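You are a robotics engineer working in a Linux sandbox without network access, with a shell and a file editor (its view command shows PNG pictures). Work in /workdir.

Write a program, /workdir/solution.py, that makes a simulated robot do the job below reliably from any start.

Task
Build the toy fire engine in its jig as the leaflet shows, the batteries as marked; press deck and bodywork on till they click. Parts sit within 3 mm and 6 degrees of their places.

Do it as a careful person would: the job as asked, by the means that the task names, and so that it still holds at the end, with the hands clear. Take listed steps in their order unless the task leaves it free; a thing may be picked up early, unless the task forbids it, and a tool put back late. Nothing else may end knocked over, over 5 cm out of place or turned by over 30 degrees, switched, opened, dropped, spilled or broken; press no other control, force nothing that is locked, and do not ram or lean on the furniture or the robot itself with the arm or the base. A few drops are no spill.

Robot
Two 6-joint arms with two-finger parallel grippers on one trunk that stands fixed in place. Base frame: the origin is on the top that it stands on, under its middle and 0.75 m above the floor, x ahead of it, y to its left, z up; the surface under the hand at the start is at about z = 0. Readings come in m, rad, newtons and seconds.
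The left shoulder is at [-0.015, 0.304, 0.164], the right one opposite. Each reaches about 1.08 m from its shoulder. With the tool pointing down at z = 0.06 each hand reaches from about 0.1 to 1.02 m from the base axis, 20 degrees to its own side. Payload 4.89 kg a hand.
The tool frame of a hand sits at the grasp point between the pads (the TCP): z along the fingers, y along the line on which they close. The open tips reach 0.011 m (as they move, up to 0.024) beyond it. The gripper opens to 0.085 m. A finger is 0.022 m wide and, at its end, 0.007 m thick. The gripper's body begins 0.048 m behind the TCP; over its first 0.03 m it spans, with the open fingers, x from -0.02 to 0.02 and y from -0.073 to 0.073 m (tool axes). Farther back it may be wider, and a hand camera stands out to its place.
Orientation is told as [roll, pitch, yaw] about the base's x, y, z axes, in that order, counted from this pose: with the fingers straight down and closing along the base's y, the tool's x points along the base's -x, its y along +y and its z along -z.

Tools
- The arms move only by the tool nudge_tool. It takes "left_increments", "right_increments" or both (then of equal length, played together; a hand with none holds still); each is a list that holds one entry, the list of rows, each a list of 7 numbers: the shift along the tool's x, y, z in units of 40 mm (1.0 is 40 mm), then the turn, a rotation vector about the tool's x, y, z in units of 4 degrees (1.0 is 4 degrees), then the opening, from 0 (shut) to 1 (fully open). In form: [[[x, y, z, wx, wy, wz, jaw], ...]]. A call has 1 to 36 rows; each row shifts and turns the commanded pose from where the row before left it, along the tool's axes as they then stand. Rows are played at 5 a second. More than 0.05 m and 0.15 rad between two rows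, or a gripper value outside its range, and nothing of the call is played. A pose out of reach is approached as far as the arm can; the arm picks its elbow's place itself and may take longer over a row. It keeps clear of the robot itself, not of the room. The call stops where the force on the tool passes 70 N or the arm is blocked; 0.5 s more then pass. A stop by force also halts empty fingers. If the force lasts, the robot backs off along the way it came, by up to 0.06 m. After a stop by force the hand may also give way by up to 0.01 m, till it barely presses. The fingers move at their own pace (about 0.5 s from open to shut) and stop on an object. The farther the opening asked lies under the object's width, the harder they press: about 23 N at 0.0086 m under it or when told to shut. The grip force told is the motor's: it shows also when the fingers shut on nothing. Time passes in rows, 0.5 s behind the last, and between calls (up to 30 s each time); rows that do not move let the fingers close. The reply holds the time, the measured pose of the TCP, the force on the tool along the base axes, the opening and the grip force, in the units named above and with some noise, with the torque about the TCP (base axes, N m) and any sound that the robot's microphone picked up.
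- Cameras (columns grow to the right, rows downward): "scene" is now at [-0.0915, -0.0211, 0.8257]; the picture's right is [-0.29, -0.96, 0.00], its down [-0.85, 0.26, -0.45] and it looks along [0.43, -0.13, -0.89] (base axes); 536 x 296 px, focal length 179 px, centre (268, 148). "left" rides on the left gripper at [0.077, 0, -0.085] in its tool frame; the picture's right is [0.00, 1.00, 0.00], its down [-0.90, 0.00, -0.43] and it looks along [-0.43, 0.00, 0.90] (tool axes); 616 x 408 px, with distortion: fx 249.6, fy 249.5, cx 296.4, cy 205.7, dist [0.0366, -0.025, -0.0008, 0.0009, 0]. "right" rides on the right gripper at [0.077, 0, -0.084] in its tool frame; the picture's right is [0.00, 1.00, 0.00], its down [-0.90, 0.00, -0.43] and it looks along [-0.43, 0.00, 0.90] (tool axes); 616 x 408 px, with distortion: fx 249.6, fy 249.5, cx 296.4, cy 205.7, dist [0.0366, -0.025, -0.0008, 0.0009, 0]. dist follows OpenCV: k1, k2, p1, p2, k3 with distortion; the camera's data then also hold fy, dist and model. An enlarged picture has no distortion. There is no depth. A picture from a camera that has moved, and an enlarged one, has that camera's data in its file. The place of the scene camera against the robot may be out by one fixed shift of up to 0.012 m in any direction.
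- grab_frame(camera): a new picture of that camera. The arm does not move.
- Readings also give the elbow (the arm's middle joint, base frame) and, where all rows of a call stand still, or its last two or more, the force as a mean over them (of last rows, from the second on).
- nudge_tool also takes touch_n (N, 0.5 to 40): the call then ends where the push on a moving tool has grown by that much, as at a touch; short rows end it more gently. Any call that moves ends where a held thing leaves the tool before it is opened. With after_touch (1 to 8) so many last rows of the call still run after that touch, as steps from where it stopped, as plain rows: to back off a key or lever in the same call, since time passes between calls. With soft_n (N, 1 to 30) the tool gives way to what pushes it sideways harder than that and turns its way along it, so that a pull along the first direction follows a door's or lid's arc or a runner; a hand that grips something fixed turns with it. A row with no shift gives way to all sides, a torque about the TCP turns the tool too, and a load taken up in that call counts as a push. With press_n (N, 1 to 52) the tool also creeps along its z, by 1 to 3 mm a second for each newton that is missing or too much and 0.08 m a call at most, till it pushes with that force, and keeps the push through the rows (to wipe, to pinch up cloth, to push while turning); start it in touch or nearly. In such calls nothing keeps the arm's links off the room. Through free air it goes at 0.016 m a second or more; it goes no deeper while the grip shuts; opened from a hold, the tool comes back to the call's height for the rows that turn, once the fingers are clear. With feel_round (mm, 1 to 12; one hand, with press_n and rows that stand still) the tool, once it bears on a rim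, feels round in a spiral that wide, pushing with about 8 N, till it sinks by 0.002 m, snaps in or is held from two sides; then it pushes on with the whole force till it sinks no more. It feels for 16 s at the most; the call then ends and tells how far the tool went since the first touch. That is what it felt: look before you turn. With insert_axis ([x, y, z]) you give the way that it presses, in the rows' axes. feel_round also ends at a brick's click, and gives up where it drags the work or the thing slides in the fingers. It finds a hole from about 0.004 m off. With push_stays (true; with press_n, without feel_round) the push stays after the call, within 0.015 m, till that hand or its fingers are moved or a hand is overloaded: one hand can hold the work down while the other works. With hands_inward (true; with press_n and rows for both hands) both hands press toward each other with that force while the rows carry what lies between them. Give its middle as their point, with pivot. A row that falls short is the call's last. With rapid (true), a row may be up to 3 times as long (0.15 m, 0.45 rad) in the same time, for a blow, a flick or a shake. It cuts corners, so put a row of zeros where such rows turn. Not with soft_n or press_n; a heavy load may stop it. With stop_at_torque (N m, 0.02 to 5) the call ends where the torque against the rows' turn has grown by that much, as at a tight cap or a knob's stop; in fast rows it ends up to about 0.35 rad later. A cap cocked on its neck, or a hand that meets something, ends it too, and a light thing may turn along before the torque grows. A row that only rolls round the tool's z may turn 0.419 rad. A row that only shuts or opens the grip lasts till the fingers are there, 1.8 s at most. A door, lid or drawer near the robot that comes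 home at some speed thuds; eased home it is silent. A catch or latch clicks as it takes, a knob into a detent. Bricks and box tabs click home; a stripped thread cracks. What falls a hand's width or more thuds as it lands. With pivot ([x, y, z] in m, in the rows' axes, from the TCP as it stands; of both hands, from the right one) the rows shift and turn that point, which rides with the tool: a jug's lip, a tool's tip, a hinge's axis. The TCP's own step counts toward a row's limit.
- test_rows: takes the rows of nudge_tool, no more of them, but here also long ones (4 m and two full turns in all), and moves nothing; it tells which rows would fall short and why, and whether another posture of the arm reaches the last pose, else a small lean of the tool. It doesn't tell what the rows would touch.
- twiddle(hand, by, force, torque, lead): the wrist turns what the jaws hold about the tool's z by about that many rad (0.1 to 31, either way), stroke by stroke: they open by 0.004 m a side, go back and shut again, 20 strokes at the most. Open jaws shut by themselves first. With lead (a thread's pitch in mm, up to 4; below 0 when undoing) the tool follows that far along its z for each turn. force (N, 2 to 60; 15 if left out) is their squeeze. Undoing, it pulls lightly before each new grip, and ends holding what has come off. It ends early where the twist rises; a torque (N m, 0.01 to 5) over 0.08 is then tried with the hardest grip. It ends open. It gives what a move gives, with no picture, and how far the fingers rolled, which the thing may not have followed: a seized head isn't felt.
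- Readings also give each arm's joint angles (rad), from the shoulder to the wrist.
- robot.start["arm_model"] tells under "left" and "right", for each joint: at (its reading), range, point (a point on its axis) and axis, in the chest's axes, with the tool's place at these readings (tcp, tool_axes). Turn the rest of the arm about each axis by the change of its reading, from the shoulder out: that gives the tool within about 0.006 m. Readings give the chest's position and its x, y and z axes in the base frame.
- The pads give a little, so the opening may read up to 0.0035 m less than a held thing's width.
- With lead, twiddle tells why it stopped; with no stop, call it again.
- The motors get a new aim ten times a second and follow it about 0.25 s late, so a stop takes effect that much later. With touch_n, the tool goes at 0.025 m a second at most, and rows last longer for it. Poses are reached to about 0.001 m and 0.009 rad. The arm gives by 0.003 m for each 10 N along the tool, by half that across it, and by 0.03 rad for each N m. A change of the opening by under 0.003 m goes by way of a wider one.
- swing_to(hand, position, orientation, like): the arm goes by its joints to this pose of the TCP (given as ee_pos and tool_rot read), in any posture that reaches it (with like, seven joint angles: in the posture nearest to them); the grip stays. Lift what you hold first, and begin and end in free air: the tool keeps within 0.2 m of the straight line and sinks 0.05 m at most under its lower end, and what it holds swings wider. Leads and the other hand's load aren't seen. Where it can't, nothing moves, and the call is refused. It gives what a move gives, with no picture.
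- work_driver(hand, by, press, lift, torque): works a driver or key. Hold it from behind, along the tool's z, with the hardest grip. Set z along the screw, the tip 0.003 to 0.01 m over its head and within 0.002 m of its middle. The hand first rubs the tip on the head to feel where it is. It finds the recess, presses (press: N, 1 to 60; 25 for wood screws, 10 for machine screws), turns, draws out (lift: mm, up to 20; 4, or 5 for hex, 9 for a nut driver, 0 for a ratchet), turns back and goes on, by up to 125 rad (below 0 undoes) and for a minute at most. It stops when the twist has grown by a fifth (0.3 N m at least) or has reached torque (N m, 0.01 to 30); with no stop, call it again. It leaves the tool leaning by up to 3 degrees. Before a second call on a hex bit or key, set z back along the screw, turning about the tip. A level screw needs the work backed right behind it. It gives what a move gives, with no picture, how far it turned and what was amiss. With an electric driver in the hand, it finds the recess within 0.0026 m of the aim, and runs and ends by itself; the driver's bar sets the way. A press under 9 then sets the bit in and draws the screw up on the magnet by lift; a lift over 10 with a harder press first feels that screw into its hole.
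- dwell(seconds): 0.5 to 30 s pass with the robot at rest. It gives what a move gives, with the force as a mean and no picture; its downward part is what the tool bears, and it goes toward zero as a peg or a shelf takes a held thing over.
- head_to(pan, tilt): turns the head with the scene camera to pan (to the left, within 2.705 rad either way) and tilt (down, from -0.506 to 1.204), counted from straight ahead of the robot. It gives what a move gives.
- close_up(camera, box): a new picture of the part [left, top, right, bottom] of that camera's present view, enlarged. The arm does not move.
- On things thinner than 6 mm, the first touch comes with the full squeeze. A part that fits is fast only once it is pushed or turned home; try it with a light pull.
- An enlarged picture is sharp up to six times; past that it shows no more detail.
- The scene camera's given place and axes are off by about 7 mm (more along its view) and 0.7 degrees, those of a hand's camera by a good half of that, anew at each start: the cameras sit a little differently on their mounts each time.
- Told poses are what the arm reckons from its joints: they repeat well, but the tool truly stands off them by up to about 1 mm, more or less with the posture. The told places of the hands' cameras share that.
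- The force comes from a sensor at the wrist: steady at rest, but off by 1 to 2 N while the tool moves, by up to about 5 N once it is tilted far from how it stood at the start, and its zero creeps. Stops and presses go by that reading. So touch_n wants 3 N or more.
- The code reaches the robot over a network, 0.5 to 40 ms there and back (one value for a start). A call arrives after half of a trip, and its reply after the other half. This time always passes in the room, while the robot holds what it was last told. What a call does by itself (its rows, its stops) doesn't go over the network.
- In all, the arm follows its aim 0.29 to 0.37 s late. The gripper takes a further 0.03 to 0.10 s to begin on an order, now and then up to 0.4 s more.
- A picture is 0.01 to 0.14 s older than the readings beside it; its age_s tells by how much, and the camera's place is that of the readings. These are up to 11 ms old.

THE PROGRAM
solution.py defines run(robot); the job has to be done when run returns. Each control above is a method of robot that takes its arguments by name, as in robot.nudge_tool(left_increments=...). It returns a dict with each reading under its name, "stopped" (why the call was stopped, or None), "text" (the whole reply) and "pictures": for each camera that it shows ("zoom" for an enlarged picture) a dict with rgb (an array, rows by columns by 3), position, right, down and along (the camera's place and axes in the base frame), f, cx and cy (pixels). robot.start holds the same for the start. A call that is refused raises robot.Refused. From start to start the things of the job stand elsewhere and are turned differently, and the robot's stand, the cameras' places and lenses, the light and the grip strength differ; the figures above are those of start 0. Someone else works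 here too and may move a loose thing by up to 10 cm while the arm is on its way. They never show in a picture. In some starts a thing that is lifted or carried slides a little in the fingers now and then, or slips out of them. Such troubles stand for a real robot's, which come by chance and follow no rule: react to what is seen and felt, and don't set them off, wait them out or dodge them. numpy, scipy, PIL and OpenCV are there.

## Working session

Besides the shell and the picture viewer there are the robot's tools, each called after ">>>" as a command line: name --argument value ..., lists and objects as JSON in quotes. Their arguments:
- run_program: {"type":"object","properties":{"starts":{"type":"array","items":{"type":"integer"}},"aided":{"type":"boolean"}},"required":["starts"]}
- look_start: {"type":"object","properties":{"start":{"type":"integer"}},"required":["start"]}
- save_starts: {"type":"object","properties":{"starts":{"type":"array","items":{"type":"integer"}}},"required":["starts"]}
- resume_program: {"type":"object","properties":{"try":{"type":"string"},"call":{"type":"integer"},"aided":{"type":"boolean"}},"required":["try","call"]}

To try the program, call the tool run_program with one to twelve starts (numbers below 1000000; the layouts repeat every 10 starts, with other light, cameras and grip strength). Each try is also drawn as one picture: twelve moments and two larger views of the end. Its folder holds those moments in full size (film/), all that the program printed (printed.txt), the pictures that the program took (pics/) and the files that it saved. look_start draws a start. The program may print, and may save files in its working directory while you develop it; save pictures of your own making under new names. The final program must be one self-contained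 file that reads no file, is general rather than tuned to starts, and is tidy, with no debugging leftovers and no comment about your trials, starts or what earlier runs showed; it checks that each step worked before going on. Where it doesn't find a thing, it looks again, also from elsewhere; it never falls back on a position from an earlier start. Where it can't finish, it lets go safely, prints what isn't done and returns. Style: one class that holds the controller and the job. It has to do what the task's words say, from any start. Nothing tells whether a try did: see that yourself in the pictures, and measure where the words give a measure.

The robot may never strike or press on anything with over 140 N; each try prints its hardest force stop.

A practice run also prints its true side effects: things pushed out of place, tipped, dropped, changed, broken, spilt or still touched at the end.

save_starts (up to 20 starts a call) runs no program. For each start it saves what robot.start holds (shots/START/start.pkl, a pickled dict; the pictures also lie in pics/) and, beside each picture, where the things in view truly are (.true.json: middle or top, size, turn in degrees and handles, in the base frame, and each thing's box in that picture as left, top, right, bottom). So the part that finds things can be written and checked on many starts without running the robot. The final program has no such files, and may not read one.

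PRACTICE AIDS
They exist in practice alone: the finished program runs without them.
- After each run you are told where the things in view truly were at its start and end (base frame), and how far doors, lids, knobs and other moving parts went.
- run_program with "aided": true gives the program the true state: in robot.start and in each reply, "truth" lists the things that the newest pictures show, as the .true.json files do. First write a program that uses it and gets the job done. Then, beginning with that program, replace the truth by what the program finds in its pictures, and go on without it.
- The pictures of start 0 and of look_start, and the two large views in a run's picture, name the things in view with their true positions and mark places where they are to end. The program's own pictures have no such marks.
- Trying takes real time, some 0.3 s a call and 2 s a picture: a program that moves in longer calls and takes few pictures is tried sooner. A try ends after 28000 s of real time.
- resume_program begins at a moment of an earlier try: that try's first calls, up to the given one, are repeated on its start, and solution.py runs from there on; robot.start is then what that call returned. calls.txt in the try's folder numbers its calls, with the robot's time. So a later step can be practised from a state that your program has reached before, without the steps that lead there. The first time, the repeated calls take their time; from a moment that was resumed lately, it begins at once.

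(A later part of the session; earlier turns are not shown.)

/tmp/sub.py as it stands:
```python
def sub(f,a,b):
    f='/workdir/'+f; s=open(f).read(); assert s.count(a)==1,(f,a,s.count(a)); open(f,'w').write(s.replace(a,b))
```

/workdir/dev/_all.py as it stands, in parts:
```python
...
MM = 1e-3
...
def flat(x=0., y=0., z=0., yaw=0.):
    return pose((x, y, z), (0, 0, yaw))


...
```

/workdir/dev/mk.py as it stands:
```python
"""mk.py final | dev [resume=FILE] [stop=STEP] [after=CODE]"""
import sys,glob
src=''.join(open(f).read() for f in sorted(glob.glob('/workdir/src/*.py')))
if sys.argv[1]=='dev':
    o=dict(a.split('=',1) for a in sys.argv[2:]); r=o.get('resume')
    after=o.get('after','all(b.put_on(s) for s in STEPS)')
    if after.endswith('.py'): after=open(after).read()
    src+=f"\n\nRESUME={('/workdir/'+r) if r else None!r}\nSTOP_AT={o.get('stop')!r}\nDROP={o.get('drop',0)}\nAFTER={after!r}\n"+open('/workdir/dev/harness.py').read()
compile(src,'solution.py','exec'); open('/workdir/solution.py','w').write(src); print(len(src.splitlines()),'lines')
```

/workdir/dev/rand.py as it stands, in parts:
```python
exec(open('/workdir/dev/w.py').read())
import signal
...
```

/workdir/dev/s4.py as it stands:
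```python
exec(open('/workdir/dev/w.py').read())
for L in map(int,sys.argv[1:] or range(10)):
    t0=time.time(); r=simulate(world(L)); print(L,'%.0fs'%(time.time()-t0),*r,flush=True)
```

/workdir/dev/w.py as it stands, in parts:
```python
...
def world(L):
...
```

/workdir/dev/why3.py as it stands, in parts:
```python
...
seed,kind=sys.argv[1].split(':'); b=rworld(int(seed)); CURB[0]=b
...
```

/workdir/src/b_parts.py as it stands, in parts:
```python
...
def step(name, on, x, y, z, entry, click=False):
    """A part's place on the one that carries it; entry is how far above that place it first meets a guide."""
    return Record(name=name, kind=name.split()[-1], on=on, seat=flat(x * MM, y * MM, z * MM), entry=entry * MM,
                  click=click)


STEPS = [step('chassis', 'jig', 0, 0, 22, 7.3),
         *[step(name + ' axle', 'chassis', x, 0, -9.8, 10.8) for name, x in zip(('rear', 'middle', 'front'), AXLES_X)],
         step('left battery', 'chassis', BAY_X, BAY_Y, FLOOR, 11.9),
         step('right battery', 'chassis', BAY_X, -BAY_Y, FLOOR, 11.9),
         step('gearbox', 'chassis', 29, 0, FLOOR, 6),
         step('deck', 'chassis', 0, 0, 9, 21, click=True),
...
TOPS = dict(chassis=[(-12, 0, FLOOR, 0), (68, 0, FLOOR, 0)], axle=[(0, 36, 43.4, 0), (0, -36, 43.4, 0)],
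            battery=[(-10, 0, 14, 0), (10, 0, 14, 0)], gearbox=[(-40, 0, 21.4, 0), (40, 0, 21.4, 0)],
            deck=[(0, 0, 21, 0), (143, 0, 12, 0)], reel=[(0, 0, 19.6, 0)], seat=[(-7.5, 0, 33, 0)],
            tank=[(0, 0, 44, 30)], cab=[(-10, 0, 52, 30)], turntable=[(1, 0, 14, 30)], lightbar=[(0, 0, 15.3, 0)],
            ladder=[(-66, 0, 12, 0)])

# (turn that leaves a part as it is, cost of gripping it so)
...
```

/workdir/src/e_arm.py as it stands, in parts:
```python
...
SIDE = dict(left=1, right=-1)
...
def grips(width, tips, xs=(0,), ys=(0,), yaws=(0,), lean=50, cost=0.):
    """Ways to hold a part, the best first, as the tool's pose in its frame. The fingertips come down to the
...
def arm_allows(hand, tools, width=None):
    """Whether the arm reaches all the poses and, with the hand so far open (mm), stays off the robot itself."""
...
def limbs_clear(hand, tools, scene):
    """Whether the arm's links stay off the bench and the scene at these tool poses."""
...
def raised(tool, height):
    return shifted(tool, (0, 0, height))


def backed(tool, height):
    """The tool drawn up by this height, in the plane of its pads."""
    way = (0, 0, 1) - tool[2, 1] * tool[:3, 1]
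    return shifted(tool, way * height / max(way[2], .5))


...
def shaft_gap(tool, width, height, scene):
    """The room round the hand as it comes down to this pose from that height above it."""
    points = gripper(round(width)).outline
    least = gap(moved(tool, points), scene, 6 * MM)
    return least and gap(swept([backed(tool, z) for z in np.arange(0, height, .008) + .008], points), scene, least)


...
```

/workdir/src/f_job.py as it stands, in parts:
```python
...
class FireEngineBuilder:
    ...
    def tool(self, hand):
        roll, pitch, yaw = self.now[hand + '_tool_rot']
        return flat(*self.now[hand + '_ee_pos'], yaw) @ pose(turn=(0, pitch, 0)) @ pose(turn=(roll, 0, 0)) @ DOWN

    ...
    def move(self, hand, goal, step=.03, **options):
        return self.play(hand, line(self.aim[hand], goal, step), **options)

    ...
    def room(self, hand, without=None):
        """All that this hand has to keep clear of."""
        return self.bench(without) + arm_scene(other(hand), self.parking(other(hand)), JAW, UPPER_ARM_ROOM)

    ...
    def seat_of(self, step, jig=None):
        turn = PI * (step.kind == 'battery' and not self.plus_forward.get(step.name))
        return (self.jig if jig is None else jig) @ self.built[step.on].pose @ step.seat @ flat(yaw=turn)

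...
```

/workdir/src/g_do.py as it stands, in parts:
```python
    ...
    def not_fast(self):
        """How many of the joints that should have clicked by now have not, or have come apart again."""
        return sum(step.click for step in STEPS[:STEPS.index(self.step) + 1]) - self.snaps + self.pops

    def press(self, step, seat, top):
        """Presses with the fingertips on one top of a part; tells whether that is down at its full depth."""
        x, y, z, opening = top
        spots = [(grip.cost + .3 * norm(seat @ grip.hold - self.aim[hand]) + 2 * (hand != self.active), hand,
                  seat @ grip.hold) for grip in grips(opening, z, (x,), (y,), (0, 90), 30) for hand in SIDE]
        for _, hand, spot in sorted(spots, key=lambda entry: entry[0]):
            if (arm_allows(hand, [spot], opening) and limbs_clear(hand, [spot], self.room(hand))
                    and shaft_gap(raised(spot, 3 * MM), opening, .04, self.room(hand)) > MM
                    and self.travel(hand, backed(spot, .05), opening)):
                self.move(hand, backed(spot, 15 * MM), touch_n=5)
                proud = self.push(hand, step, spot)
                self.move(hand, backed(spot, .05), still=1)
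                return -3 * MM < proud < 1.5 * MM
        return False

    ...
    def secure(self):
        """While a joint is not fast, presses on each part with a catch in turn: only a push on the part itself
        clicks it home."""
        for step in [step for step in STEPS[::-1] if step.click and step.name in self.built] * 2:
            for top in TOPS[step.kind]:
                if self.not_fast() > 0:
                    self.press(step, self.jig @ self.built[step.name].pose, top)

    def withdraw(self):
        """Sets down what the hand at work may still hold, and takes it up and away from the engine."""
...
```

```bash
cd /workdir; awk '/== ladder/{f=1} f' runs/030_start163/log.txt | cut -c1-200 | head -130; ls runs/030_start163 | grep state | tail -3
```

```text
== ladder (call 450, t 723, wall 1427)
  PICK ladder right cost 0.2 lean 0 room 6.0 at (419.7,-100.7,-0.0 y-169.1) goal (273.3,9.2,110.0 y-90.4) tilt 0 w 26
452 t729.5 nudge r 19  (458.7,-93.1,94.4 y10.8) F [0.6, 0.2, -0.2] w42.2 g0 
453 close_up right
   rec 453 ladder (419.7,-100.7,-0.0 y-169.1) -> (419.9,-100.9,0.0 y-168.9) q 0.63
   TRUE loose ladder [-0.3, -0.8, -0.1] yaw -0.1 tilt 0
455 t731.7 nudge r 2  (459.5,-93.1,44.6 y11.3) F [0.3, 0.3, -0.4] w42.2 g0 
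456 t733.4 nudge r 2 {'touch_n': 4} (459.0,-92.9,25.9 y11.3) F [0.5, 0.5, 0.1] w42.2 g0 
457 t734.5 nudge r 1  (459.0,-92.9,25.8 y11.3) F [0.4, 0.7, 0.2] w29.2 g0 
458 t735.6 nudge r 1  (459.0,-92.9,25.8 y11.3) F [0.7, 0.7, 0.5] w25.8 g37 
460 t740.9 nudge r 22  (273.1,49.5,181.9 y89.5) F [0.6, 0.1, -0.3] w25.8 g37 
461 close_up right
   fit 461 ladder d [0.0, 0.1, 0.0] [0.0, 0.1, -0.0] q 0.45
   fit 461 ladder d [-0.2, -0.0, 0.8] [0.1, -0.8, -0.1] q 0.44
   fit 461 ladder d [-0.0, -0.0, 0.1] [0.1, 0.1, -0.1] q 0.46
   fit 461 ladder d [0.0, -0.0, -0.0] [0.1, 0.5, -0.1] q 0.44
   fit 461 engine d [0.3, -0.1, -0.1] [0.0, 0.0, -0.0] q 0.54
   TRUE held ladder [0.4, -0.3, -0.1] yaw -0.5 tilt 0
462 t744.9 nudge r 3 {'touch_n': 6} (273.6,49.0,146.1 y89.4) F [0.6, 0.6, -0.2] w25.8 g37 
463 t746.1 nudge r 10 {'touch_n': 3} (273.7,49.1,145.6 y89.4) F [0.6, 0.2, 0.8] w25.8 g37 stopped in row 3 (right hand): TOUCH
464 t747.6 nudge r 9 {'touch_n': 6} (273.8,49.5,145.8 y89.5) F [0.5, -0.2, 0.8] w25.8 g37 heard: pop | stopped in row 5 (right hand): TOUCH
465 t748.5 nudge r 1 {'touch_n': 12} (273.6,47.7,147.1 y89.4) F [1.1, 0.2, -0.3] w25.8 g37 
466 t750.1 nudge r 4  (273.1,48.5,181.1 y89.4) F [0.4, 0.2, -0.6] w25.8 g38 
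467 close_up right
   fit 467 ladder d [0.2, -0.2, 0.0] [0.0, 0.0, 0.0] q 0.46
   fit 467 ladder d [-0.0, -0.2, 0.6] [0.1, -0.9, -0.0] q 0.44
   fit 467 ladder d [0.1, -0.1, 0.1] [0.1, -0.0, 0.0] q 0.46
   fit 467 ladder d [0.2, -0.1, -0.0] [0.1, 0.4, 0.0] q 0.45
   fit 467 engine d [0.1, 0.0, -0.1] [0.0, -0.0, -0.0] q 0.53
   TRUE held ladder [0.5, -0.4, 0.5] yaw -0.4 tilt 0
468 t753.9 nudge r 3 {'touch_n': 6} (273.4,48.7,145.8 y89.8) F [0.8, 0.0, 0.5] w25.8 g37 
469 t755.1 nudge r 10 {'touch_n': 3} (273.4,48.8,145.8 y89.8) F [0.4, 0.0, 0.8] w25.8 g37 stopped in row 3 (right hand): TOUCH
470 t756.9 nudge r 10 {'touch_n': 6} (273.6,49.0,145.6 y89.9) F [0.5, -0.8, 1.5] w25.8 g37 stopped in row 6 (right hand): TOUCH
471 t757.8 nudge r 1 {'touch_n': 12} (273.5,49.1,147.6 y89.4) F [0.8, 0.0, -0.6] w25.8 g38 
472 t759.3 nudge r 4  (273.6,49.2,181.1 y89.4) F [0.9, 0.0, -1.0] w25.8 g38 
473 close_up right
   fit 473 ladder d [0.0, 0.1, -0.0] [0.0, 0.2, -0.0] q 0.45
   fit 473 ladder d [-0.1, 0.1, 0.7] [0.1, -0.5, -0.0] q 0.44
   fit 473 ladder d [-0.0, 0.1, 0.4] [0.1, 0.1, -0.0] q 0.45
   fit 473 ladder d [0.0, 0.1, 0.2] [0.1, 0.4, -0.0] q 0.44
   fit 473 engine d [0.3, -0.0, -0.1] [0.0, -0.0, -0.0] q 0.55
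   TRUE held ladder [-0.1, 0.1, 0.2] yaw -0.4 tilt 1
474 t763.1 nudge r 3 {'touch_n': 6} (273.6,47.0,145.5 y89.4) F [0.7, -0.3, -0.5] w25.8 g37 
475 t765.6 nudge r 9 {'touch_n': 3} (273.6,47.6,137.7 y89.4) F [1.5, 0.2, -0.6] w25.8 g37 
476 t766.8 nudge r 2 {'touch_n': 6} (273.6,47.6,137.7 y89.4) F [1.5, 0.2, -0.4] w25.8 g36 
  SET ladder True [0.0, -1.5, 1.9] calls 16
set_in ladder True 460 16
477 t768.1 nudge r 1  (273.4,47.6,137.8 y89.4) F [0.8, 0.4, -0.4] w30.9 g0 
478 t769.4 nudge r 3  (273.1,47.3,179.6 y89.4) F [0.9, 0.2, -0.9] w30.9 g0 
480 t770.9 nudge r 4  (273.6,3.9,211.7 y89.5) F [0.3, 0.2, -1.0] w85.3 g0 
481 close_up right
483 t773.1 nudge r 7  (238.2,42.6,199.4 y89.6) F [-0.7, -0.9, -1.1] w85.3 g0 
484 close_up right
   fit 481 engine d [1.0, 0.1, 0.0] [0.0, 0.0, -0.0] q 0.52
   fit 484 engine d [1.2, 0.5, -0.1] [-0.0, 0.0, -0.1] q 0.45
   fit 481 484 ladder d [0.0, -0.7, 1.3] [-0.7, -0.2, -0.4] q 0.59
   fit 481 484 ladder d [-0.1, -0.5, 1.0] [-0.7, -0.5, -0.5] q 0.45
   fit 481 484 ladder d [-0.0, -0.6, 1.2] [-0.7, -0.3, -0.4] q 0.50
   fit 481 484 ladder d [-0.1, -0.8, 1.3] [-0.6, -0.5, -0.5] q 0.51
   fit 481 484 ladder d [-0.0, -0.9, 1.3] [-0.7, -0.6, -0.4] q 0.50
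   TRUE seated ladder [1.2, 0.3, 0.9] yaw -0.3 tilt 0
486 t778.5 nudge r 7  (273.2,75.4,196.2 y89.7) F [1.0, 0.2, -0.4] w0.0 g35 
487 t780.6 nudge r 2 {'touch_n': 5} (273.4,74.7,160.7 y89.7) F [0.6, -0.1, -0.4] w0.0 g35 
488 t782.3 nudge r 5 {'touch_n': 5} (273.6,75.4,151.9 y89.7) F [0.9, -0.1, -0.5] w0.0 g35 
489 t786.0 nudge r 20 {'touch_n': 3} (273.7,75.6,146.1 y89.7) F [0.5, 0.2, 0.5] w0.0 g33 heard: snap | stopped in row 16 (right hand): TOUCH
490 t787.3 nudge r 3  (273.6,74.8,195.8 y89.7) F [0.9, 0.4, -0.9] w0.0 g34 
pressed ladder True 2 -> 1 490
492 t788.7 nudge r 3  (273.6,74.8,195.8 y89.2) F [0.9, 0.4, -1.2] w0.0 g34 
493 t790.8 nudge r 2 {'touch_n': 5} (273.7,75.0,161.4 y89.2) F [0.9, 0.0, -0.9] w0.0 g35 
494 t792.5 nudge r 5 {'touch_n': 5} (273.7,75.0,152.1 y89.2) F [1.6, 0.0, -0.7] w0.0 g35 
495 t796.5 nudge r 20 {'touch_n': 3} (273.8,75.4,146.1 y89.2) F [1.1, -0.4, -0.3] w0.0 g33 stopped in row 18 (right hand): TOUCH
496 t798.4 nudge r 9 {'touch_n': 5} (273.6,75.3,146.1 y89.2) F [1.1, 0.3, 0.4] w0.0 g35 stopped in row 7 (right hand): TOUCH
497 t800.7 nudge r 11 {'touch_n': 7} (273.7,75.3,146.1 y89.2) F [1.0, 0.4, 0.3] w0.0 g34 stopped in row 9 (right hand): TOUCH
498 t802.0 nudge r 3  (273.6,74.8,196.0 y89.7) F [0.8, 0.2, -1.1] w0.0 g34 
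pressed ladder True 1 -> 1 498
500 t803.9 nudge r 6  (273.4,-92.2,193.7 y90.2) F [1.3, 0.2, -0.8] w0.0 g34 
501 t806.1 nudge r 2 {'touch_n': 5} (273.7,-92.4,159.0 y90.2) F [0.6, 0.4, -1.1] w0.0 g35 
502 t807.8 nudge r 5 {'touch_n': 5} (273.4,-92.3,149.8 y90.2) F [0.4, 0.3, -0.5] w0.0 g35 
503 t812.1 nudge r 20 {'touch_n': 3} (273.6,-92.2,142.9 y90.2) F [1.3, 0.1, 0.1] w0.0 g33 stopped in row 19 (right hand): TOUCH
504 t814.1 nudge r 8 {'touch_n': 5} (273.6,-92.2,142.9 y90.2) F [1.1, 0.6, 0.0] w0.0 g33 stopped in row 7 (right hand): TOUCH
505 t816.0 nudge r 10 {'touch_n': 7} (273.7,-92.2,142.9 y90.2) F [0.8, 0.3, 0.3] w0.0 g33 stopped in row 7 (right hand): TOUCH
506 t817.4 nudge r 3  (272.9,-92.4,193.6 y89.7) F [0.8, 0.3, -1.4] w0.0 g34 
pressed lightbar True 1 -> 1 506
508 t819.3 nudge r 6  (274.4,76.3,183.7 y89.7) F [1.0, 0.3, -1.2] w29.9 g0 
509 t821.5 nudge r 2 {'touch_n': 5} (274.1,76.4,148.8 y89.2) F [0.6, 0.7, -0.3] w29.9 g0 
510 t823.2 nudge r 5 {'touch_n': 5} (274.3,76.2,139.7 y89.2) F [1.2, 0.6, -0.7] w29.9 g0 
511 t827.2 nudge r 20 {'touch_n': 3} (274.2,76.5,133.6 y89.2) F [0.8, 0.1, 0.1] w29.9 g0 stopped in row 18 (right hand): TOUCH
512 t829.5 nudge r 10 {'touch_n': 5} (274.2,76.6,133.5 y89.7) F [0.7, 0.4, 0.2] w29.9 g0 stopped in row 9 (right hand): TOUCH
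513 t831.9 nudge r 11 {'touch_n': 7} (274.2,76.7,133.5 y89.7) F [0.3, 0.1, 0.2] w29.9 g0 stopped in row 9 (right hand): TOUCH
514 t833.2 nudge r 3  (273.5,75.5,183.5 y89.7) F [1.0, 0.5, -1.4] w29.9 g0 
pressed turntable True 1 -> 1 514
pressed cab False 1 -> 1 514
pressed tank False 1 -> 1 514
pressed deck False 1 -> 1 514
516 t837.5 nudge r 10  (273.1,-129.9,119.3 y89.9) F [2.3, 1.0, -0.9] w0.0 g34 
517 t839.6 nudge r 2 {'touch_n': 5} (272.9,-130.1,84.8 y89.9) F [2.1, 0.9, -0.9] w0.0 g35 
518 t841.3 nudge r 5 {'touch_n': 5} (273.7,-129.2,75.3 y89.9) F [2.1, 0.9, -0.9] w0.0 g33 
519 t846.0 nudge r 20 {'touch_n': 3} (273.6,-130.3,66.8 y89.9) F [2.0, 1.0, -1.0] w0.0 g34 
520 t847.3 nudge r 3 {'touch_n': 5} (273.7,-130.3,66.3 y89.9) F [2.1, 1.5, 0.8] w0.0 g33 
521 t848.6 nudge r 3 {'touch_n': 7} (273.7,-130.4,66.3 y89.9) F [1.6, 1.2, 2.0] w0.0 g33 
522 t849.9 nudge r 3  (273.3,-130.8,120.4 y89.9) F [2.1, 1.0, -1.3] w0.0 g34 
pressed deck False 1 -> 1 522
524 t852.8 nudge r 10  (273.1,74.4,196.3 y89.3) F [0.8, 0.4, -1.4] w0.0 g34 
525 t854.9 nudge r 2 {'touch_n': 5} (274.0,74.6,161.8 y89.3) F [0.7, 0.5, -1.2] w0.0 g34 
526 t856.6 nudge r 5 {'touch_n': 5} (274.3,74.5,152.8 y89.3) F [0.7, 0.7, -0.9] w0.0 g34 
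527 t860.8 nudge r 20 {'touch_n': 3} (274.5,74.9,146.1 y89.3) F [0.8, 0.1, -0.7] w0.0 g34 stopped in row 19 (right hand): TOUCH
528 t863.0 nudge r 10 {'touch_n': 5} (274.2,74.9,146.1 y89.3) F [1.7, 0.3, -0.7] w0.0 g34 stopped in row 8 (right hand): TOUCH
529 t865.4 nudge r 12 {'touch_n': 7} (274.1,75.0,146.1 y89.3) F [1.4, 0.0, -0.4] w0.0 g33 stopped in row 9 (right hand): TOUCH
530 t866.7 nudge r 3  (273.7,74.9,195.9 y89.3) F [1.1, 0.4, -1.8] w0.0 g35 
pressed ladder True 1 -> 1 530
532 t868.6 nudge r 6  (273.0,-91.9,192.8 y89.9) F [1.1, 0.5, -1.4] w0.0 g34 
533 t870.8 nudge r 2 {'touch_n': 5} (273.5,-91.7,158.9 y89.9) F [0.9, 0.2, -1.2] w0.0 g34 
534 t872.5 nudge r 5 {'touch_n': 5} (273.0,-92.1,149.4 y89.9) F [0.6, 0.3, -1.3] w0.0 g34 
535 t876.7 nudge r 20 {'touch_n': 3} (273.3,-91.8,142.9 y89.9) F [0.6, 0.8, 0.1] w0.0 g33 stopped in row 18 (right hand): TOUCH
536 t878.7 nudge r 8 {'touch_n': 5} (273.3,-91.8,142.9 y89.9) F [0.7, 0.4, 0.0] w0.0 g33 stopped in row 7 (right hand): TOUCH
537 t880.6 nudge r 10 {'touch_n': 7} (273.4,-91.8,142.9 y90.4) F [0.4, 0.2, 0.4] w0.0 g33 stopped in row 7 (right hand): TOUCH
538 t882.0 nudge r 3  (273.5,-92.8,193.8 y89.9) F [0.8, 0.4, -1.6] w0.0 g34 
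pressed lightbar True 1 -> 1 538
540 t883.9 nudge r 6  (273.9,75.9,183.5 y89.9) F [0.9, 0.2, -1.2] w29.9 g0 
541 t886.0 nudge r 2 {'touch_n': 5} (273.8,76.0,148.7 y89.4) F [1.0, 0.6, -1.3] w29.9 g0 
542 t887.7 nudge r 5 {'touch_n': 5} (273.7,75.9,139.3 y89.4) F [0.8, 0.6, -1.4] w29.9 g0 
543 t891.7 nudge r 20 {'touch_n': 3} (273.7,76.4,133.4 y89.4) F [1.1, 0.3, 0.0] w29.9 g0 stopped in row 17 (right hand): TOUCH
544 t893.7 nudge r 9 {'touch_n': 5} (273.7,76.5,133.3 y89.4) F [1.0, 0.0, -0.3] w29.9 g0 stopped in row 7 (right hand): TOUCH
545 t896.1 nudge r 11 {'touch_n': 7} (273.8,76.6,133.3 y89.8) F [0.7, 0.0, 0.3] w29.9 g0 stopped in row 9 (right hand): TOUCH
546 t897.4 nudge r 3  (273.7,75.7,183.8 y89.9) F [0.8, 0.3, -1.4] w29.9 g0 
pressed turntable True 1 -> 1 546
pressed cab False 1 -> 1 546
pressed tank False 1 -> 1 546
pressed deck False 1 -> 1 546
548 t901.7 nudge r 10  (272.9,-130.0,119.8 y89.7) F [2.5, 1.0, -1.3] w0.0 g34 
state_405.pkl
state_428.pkl
state_450.pkl
```

```bash
cd /workdir; cat > /tmp/e1.py <<'EOF'
from sub import sub
sub('src/b_parts.py', """            deck=[(0, 0, 21, 0), (143, 0, 12, 0)], reel=[(0, 0, 19.6, 0)], seat=[(-7.5, 0, 33, 0)],
            tank=[(0, 0, 44, 30)], cab=[(-10, 0, 52, 30)], turntable=[(1, 0, 14, 30)], lightbar=[(0, 0, 15.3, 0)],
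            ladder=[(-66, 0, 12, 0)])
""", """            deck=[(0, 0, 21, 0)], reel=[(0, 0, 19.6, 0)], seat=[(-7.5, 0, 33, 0)],
            tank=[(0, 0, 44, 38)], cab=[(-10, 0, 52, 38)], turntable=[(1, 0, 14, 31)], lightbar=[(0, 0, 15.3, 0)],
            ladder=[(-66, 0, 12, 0)])
REELS_TOP = (-110.5, 0, 40.6, 22)       # where the deck is pressed once it is covered
""")
sub('src/g_do.py', """            for top in TOPS[step.kind]:
                if self.not_fast() > 0:
                    self.press(step, self.jig @ self.built[step.name].pose, top)
""", """            top = REELS_TOP if step.kind == 'deck' and 'tank' in self.built else TOPS[step.kind][0]
            if self.not_fast() > 0:
                self.press(step, self.jig @ self.built[step.name].pose, top)
""")
sub('src/g_do.py', """                self.move(hand, backed(spot, 15 * MM), touch_n=5)
""", """                spot = self.jig_for.get(hand, self.jig) @ inv(self.jig) @ spot
                self.move(hand, backed(spot, 15 * MM), touch_n=5)
""")
EOF
PYTHONPATH=/tmp python /tmp/e1.py; cat dev/env.py
cat > dev/pr.py <<'EOF'
exec(open('/workdir/dev/w.py').read())
for L in range(10):
    b=world(L); b.loose=[]
    for st in STEPS: b.step=st; b.built[st.name]=Record(kind=st.kind,pose=b.seat_of(st,flat()))
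    out=[]
    for st in STEPS:
        if not st.click: continue
        x,y,z,opening=REELS_TOP if st.kind=='deck' else TOPS[st.kind][0]
        seat=b.jig@b.built[st.name].pose; ok=[]
        for grip in grips(opening,z,(x,),(y,),(0,90),30):
            for hand in SIDE:
                spot=seat@grip.hold
                if arm_allows(hand,[spot],opening) and limbs_clear(hand,[spot],b.room(hand)):
                    g=shaft_gap(raised(spot,3*MM),opening,.04,b.room(hand))
                    if g>MM: ok.append(f"{hand[0]}{grip.lean}:{g/MM:.1f}")
        out.append(f"{st.kind[:4]} {len(ok)} {[o for o in ok if o[1]=='0'][:4]}")
    print(L,round(b.jig[1,3],2),' '.join(out).replace("'",""))
EOF
export OMP_NUM_THREADS=1 OPENBLAS_NUM_THREADS=1; python dev/pr.py
```

```text
import sys,pickle,glob,time; sys.path.insert(0,'/workdir/dev')
from sheet import sheet
_src=''.join(open(_f).read() for _f in sorted(glob.glob('/workdir/src/*.py'))); open('/workdir/dev/_all.py','w').write(_src); exec(compile(_src,'/workdir/dev/_all.py','exec'))
NAMES={'chassis':'chassis','wheel axle':'axle','drive gearbox':'gearbox','penlight battery':'battery','bench seat':'seat','hose reel':'reel','deck':'deck','cab':'cab','light bar':'lightbar','tank body':'tank','turntable':'turntable','ladder':'ladder'}
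def true_pose(t):
    k=NAMES[t['name']]; m=flat(t['centre'][0],t['centre'][1],{'battery':.005}.get(k,0),np.radians(t['yaw']))
    return k,(m@flat(-.003) if k=='deck' else m)
def draw(p,S,W,gamma=.7,scale=1,others=(),im=None,col=(255,0,255)):
    if im is None: im=(255*(p.rgb/255.)**gamma).astype(np.uint8); im=cv2.resize(im,None,fx=scale,fy=scale,interpolation=cv2.INTER_CUBIC)
    e=visible_edges(p,S,W,others,3/scale)
    for a in np.round((project(p,moved(W,e.points))+.5)*scale-.5).astype(int): im[a[1],a[0]]=col
    return im
0 -0.29 deck 48 [l0:2.9, r0:2.9, l0:2.9, r0:2.9] tank 14 [r0:3.0, r0:3.0] cab 10 [r0:3.0, r0:3.0] turn 22 [l0:2.5, r0:2.5, l0:2.5, r0:2.5] ligh 24 [r0:3.0, r0:3.0, r0:3.0, r0:3.0] ladd 40 [l0:2.9, r0:2.9, l0:2.9, r0:2.9]
1 -0.28 deck 48 [l0:2.9, r0:2.9, l0:2.9, r0:2.9] tank 14 [r0:3.0, r0:3.0] cab 10 [r0:3.0, r0:3.0] turn 22 [l0:2.5, r0:2.5, l0:2.5, r0:2.5] ligh 24 [r0:3.0, r0:3.0, r0:3.0, r0:3.0] ladd 41 [l0:2.9, r0:2.9, l0:2.9, r0:2.9]
2 -0.58 deck 20 [r0:2.9, r0:2.9, r0:2.1, r0:2.1] tank 12 [r0:3.0, r0:3.0] cab 14 [r0:3.0, r0:3.0] turn 14 [r0:2.5, r0:2.5] ligh 28 [r0:3.0, r0:3.0, r0:3.0, r0:3.0] ladd 20 [r0:2.9, r0:2.9, r0:2.9, r0:2.9]
3 0.02 deck 52 [l0:2.9, r0:2.9, l0:2.9, r0:2.9] tank 28 [l0:3.0, r0:3.0, l0:3.0, r0:3.0] cab 28 [l0:3.0, r0:3.0, l0:3.0, r0:3.0] turn 28 [l0:2.5, r0:2.5, l0:2.5, r0:2.5] ligh 56 [l0:3.0, r0:3.0, l0:3.0, r0:3.0] ladd 56 [l0:2.9, r0:2.9, l0:2.9, r0:2.9]
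4 -0.28 deck 48 [l0:2.9, r0:2.9, l0:2.9, r0:2.9] tank 16 [r0:3.0, r0:3.0] cab 10 [r0:3.0, r0:3.0] turn 24 [l0:2.5, r0:2.5, l0:2.5, r0:2.5] ligh 27 [r0:3.0, r0:3.0, r0:3.0, r0:3.0] ladd 44 [l0:2.9, r0:2.9, l0:2.9, r0:2.9]
5 0.12 deck 47 [l0:2.9, r0:2.9, l0:2.9, r0:2.9] tank 28 [l0:3.0, r0:3.0, l0:3.0, r0:3.0] cab 28 [l0:3.0, r0:3.0, l0:3.0, r0:3.0] turn 28 [l0:2.5, r0:2.5, l0:2.5, r0:2.5] ligh 56 [l0:3.0, r0:3.0, l0:3.0, r0:3.0] ladd 56 [l0:2.9, r0:2.9, l0:2.9, r0:2.9]
6 -0.28 deck 48 [l0:2.9, r0:2.9, l0:2.9, r0:2.9] tank 14 [r0:3.0, r0:3.0] cab 10 [r0:3.0, r0:3.0] turn 22 [l0:2.5, r0:2.5, l0:2.5, r0:2.5] ligh 23 [r0:3.0, r0:3.0, r0:3.0, r0:3.0] ladd 41 [l0:2.9, r0:2.9, l0:2.9, r0:2.9]
7 -0.48 deck 22 [r0:2.9, r0:2.9, r0:2.1] tank 14 [r0:3.0, r0:3.0] cab 12 [r0:3.0, r0:3.0] turn 12 [r0:2.5, r0:2.5] ligh 20 [r0:3.0, r0:3.0, r0:3.0, r0:3.0] ladd 20 [r0:2.9, r0:2.9, r0:2.9, r0:2.9]
8 -0.28 deck 48 [l0:2.9, r0:2.9, l0:2.9, r0:2.9] tank 16 [r0:3.0, r0:3.0] cab 10 [r0:3.0, r0:3.0] turn 24 [l0:2.5, r0:2.5, l0:2.5, r0:2.5] ligh 24 [r0:3.0, r0:3.0, r0:3.0, r0:3.0] ladd 44 [l0:2.9, r0:2.9, l0:2.9, r0:2.9]
9 -0.59 deck 18 [r0:2.9, r0:2.9, r0:2.1, r0:2.1] tank 12 [r0:3.0, r0:3.0] cab 14 [r0:3.0, r0:3.0] turn 12 [r0:2.5, r0:2.5] ligh 27 [r0:3.0, r0:3.0, r0:3.0, r0:3.0] ladd 20 [r0:2.9, r0:2.9, r0:2.9, r0:2.9]
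```

```bash
cd /workdir; export OMP_NUM_THREADS=1 OPENBLAS_NUM_THREADS=1; awk 'length>120' src/*.py; (python dev/s4.py > dev/o1.txt 2>&1 &) ; cat > /tmp/after.py <<'EOF'
b.step=STEPS[-1]; b.loose=[]; b.built['ladder']=Record(kind='ladder',pose=b.seat_of(STEPS[-1],flat())); b.snaps+=1; b.pops+=1; b.clicked.add('ladder')
b.aim={h:b.tool(h) for h in SIDE}; b.jaw['right']=30; b.active='right'; print(b.not_fast()); b.secure(); b.withdraw(); print(b.not_fast())
EOF
python dev/mk.py dev resume=runs/030_start163/state_450.pkl after=/tmp/after.py
```

```text
2072 lines
```

>>> resume_program --try "030_start163" --call 514 --aided true

```text
start 163: the program ran to its end; ended at 909 s after 40 calls; force stops 0; side effects: none; picture: runs/032_start163/film.png
truly, at the start (base frame, m): chassis middle [0.262, 0.386, 0.015], turned -82.0 degrees; wheel axle middle [0.509, 0.48, 0.022], turned 18.0 degrees; wheel axle middle [0.041, 0.25, 0.022], turned -146.0 degrees; wheel axle middle [0.061, 0.125, 0.022], turned 77.0 degrees; drive gearbox middle [0.376, 0.102, 0.011], turned -89.0 degrees; penlight battery middle [0.463, 0.204, 0.012], turned 8.0 degrees; penlight battery middle [0.47, 0.158, 0.012], turned 8.0 degrees; hose reel middle [0.555, 0.275, 0.01], turned 172.0 degrees; hose reel middle [0.521, -0.338, 0.01], turned 98.0 degrees; deck middle [0.223, -0.346, 0.018], turned -106.0 degrees; cab middle [0.479, -0.456, 0.029], turned -49.0 degrees; light bar middle [0.29, -0.167, 0.008], turned -95.0 degrees; tank body middle [0.428, -0.225, 0.029], turned -79.0 degrees; turntable middle [0.192, -0.033, 0.012], turned -40.0 degrees; ladder middle [0.42, -0.1, 0.006], turned -169.0 degrees; carton of wheels middle [0.64, 0.44, 0.075], turned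 -89.0 degrees
truly, at the end (base frame, m): wheel axle middle [0.274, 0.061, 0.034], turned -90.0 degrees; wheel axle middle [0.274, -0.08, 0.034], turned -90.0 degrees; wheel axle middle [0.274, 0.133, 0.034], turned 90.0 degrees; penlight battery middle [0.289, 0.097, 0.033], turned -90.0 degrees; penlight battery middle [0.261, 0.096, 0.033], turned 90.0 degrees; hose reel middle [0.26, 0.13, 0.062], turned 172.0 degrees; hose reel middle [0.289, 0.13, 0.062], turned 128.0 degrees; deck middle [0.275, 0.017, 0.049], turned -90.0 degrees; cab middle [0.275, -0.079, 0.081], turned -90.0 degrees; light bar middle [0.275, -0.092, 0.112], turned -90.0 degrees; tank body middle [0.275, 0.027, 0.081], turned -90.0 degrees; ladder middle [0.274, 0.009, 0.116], turned -91.0 degrees; hand brush middle [0.4, -0.77, 0.049], turned -86.0 degrees; carton of ladders middle [0.65, -0.42, 0.055], turned -92.0 degrees
1
pressed ladder True 1 -> 1 458
pressed lightbar True 1 -> 1 466
pressed turntable True 1 -> 1 474
pressed cab True 1 -> 1 482
pressed tank True 1 -> 0 488
0
calls 490 t 908.7 wall 121
```

```bash
cd /workdir; sleep 120; cut -c1-330 dev/o1.txt; python dev/mk.py dev
```

```text
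0 10s True [dec>R3.2/20d] cha:R0.9 axl:R0.2 axl:R0.3 axl:R0.2 bat:R0.4 bat:R0.4 gea:L3.7 dec:R2.3 ree:R0.1 ree:R0.1 sea:R0.6 tan:R0.6 cab:R0.6 tur:R0.4 lig:R0.3 lad:R0.4
1 17s True [ree>R2.3/10d] [lig>R6.0/30d] cha:R0.9 axl:R0.2 axl:R0.3 axl:R0.5 bat:R0.4 bat:R0.4 gea:R1.0 dec:R0.9 ree:R0.1 ree:R0.2 sea:R0.6 tan:R0.6 cab:R0.8 tur:R0.5 lig:R0.8 lad:R0.4
2 15s True cha:R2.8/s9 axl:R0.2 axl:R0.4 axl:R0.9 bat:R0.6 bat:R1.7/10d gea:R0.7 dec:R0.7/s20 ree:R0.3 ree:R0.9/10d sea:R1.7 tan:R0.2 cab:R0.1 tur:R1.0/g5 lig:R0.3 lad:R0.1
3 23s True [ree>L6.3/30d/g5] cha:L3.3/20d axl:L0.2 axl:L0.2 axl:L1.4/15d bat:L0.3 bat:L0.5 gea:L0.2 dec:L2.1/20d ree:L0.1 ree:L1.2/10d sea:L3.8/20d tan:L0.2 cab:R3.5 tur:R0.8 lig:R0.5 lad:R0.2
4 7s True cha:R0.8 axl:R0.3 axl:R0.4 axl:R0.3 bat:R0.4 bat:R0.4 gea:R0.8 dec:R0.6 ree:R0.1 ree:L3.3 sea:R2.2 tan:R1.5/10d cab:R0.5 tur:R0.4 lig:R0.2 lad:R0.4
5 8s True cha:R6.4/20d axl:R0.9 axl:L1.7 axl:L0.4 bat:L0.3 bat:L0.5 gea:L4.1/20d/g4 dec:L0.2 ree:L0.1 ree:L0.3 sea:L0.5 tan:L0.2 cab:L1.0/10d tur:L1.3/10d lig:L0.5 lad:L0.2
6 20s True [lad>R9.9/40d/g4] cha:R1.0 axl:R0.2 axl:R0.3 axl:R0.3 bat:R0.5 bat:R0.4 gea:R3.3/10d/g1 dec:R0.9/s16 ree:R0.1 ree:R3.5/20d/g2 sea:R0.5 tan:R0.7 cab:R2.6/20d/s14 tur:R0.4 lig:R0.2 lad:R2.7/20d
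7 25s True [cha>R2.9/10d] [sea>R3.9/20d/g2] [dec>R0.9/10d] cha:R5.4/10d/s4 axl:R0.3 axl:R0.3 axl:R0.2 bat:R1.1 [bat>R0.5] bat:R4.9/30d gea:R1.2 dec:R5.5/s4 ree:R0.2 ree:R1.8/10d sea:R0.3 tan:R1.1 cab:R0.5 tur:R0.8 lig:R0.3 lad:R2.8/20d/s13
8 12s True [lad>L4.4] cha:L0.7 axl:L0.3 axl:L0.3 axl:L0.6 bat:L0.4 bat:L0.6 gea:L0.9 dec:R3.1/10d ree:R0.1 ree:R0.1 sea:L4.4/10d tan:R2.0 cab:R0.2 tur:R0.3 lig:R2.1/10d/g3 lad:R0.6
9 8s True [cha>R2.6/10d/s14] cha:R0.8 axl:R0.4 axl:R0.4 axl:R0.7 bat:R0.7 bat:R1.7/10d gea:R0.3 dec:R0.1 ree:R0.4 ree:R2.1/20d sea:R1.5/10d tan:R0.1 cab:R0.7 tur:R0.5 lig:R0.3 lad:R0.6
2072 lines
```

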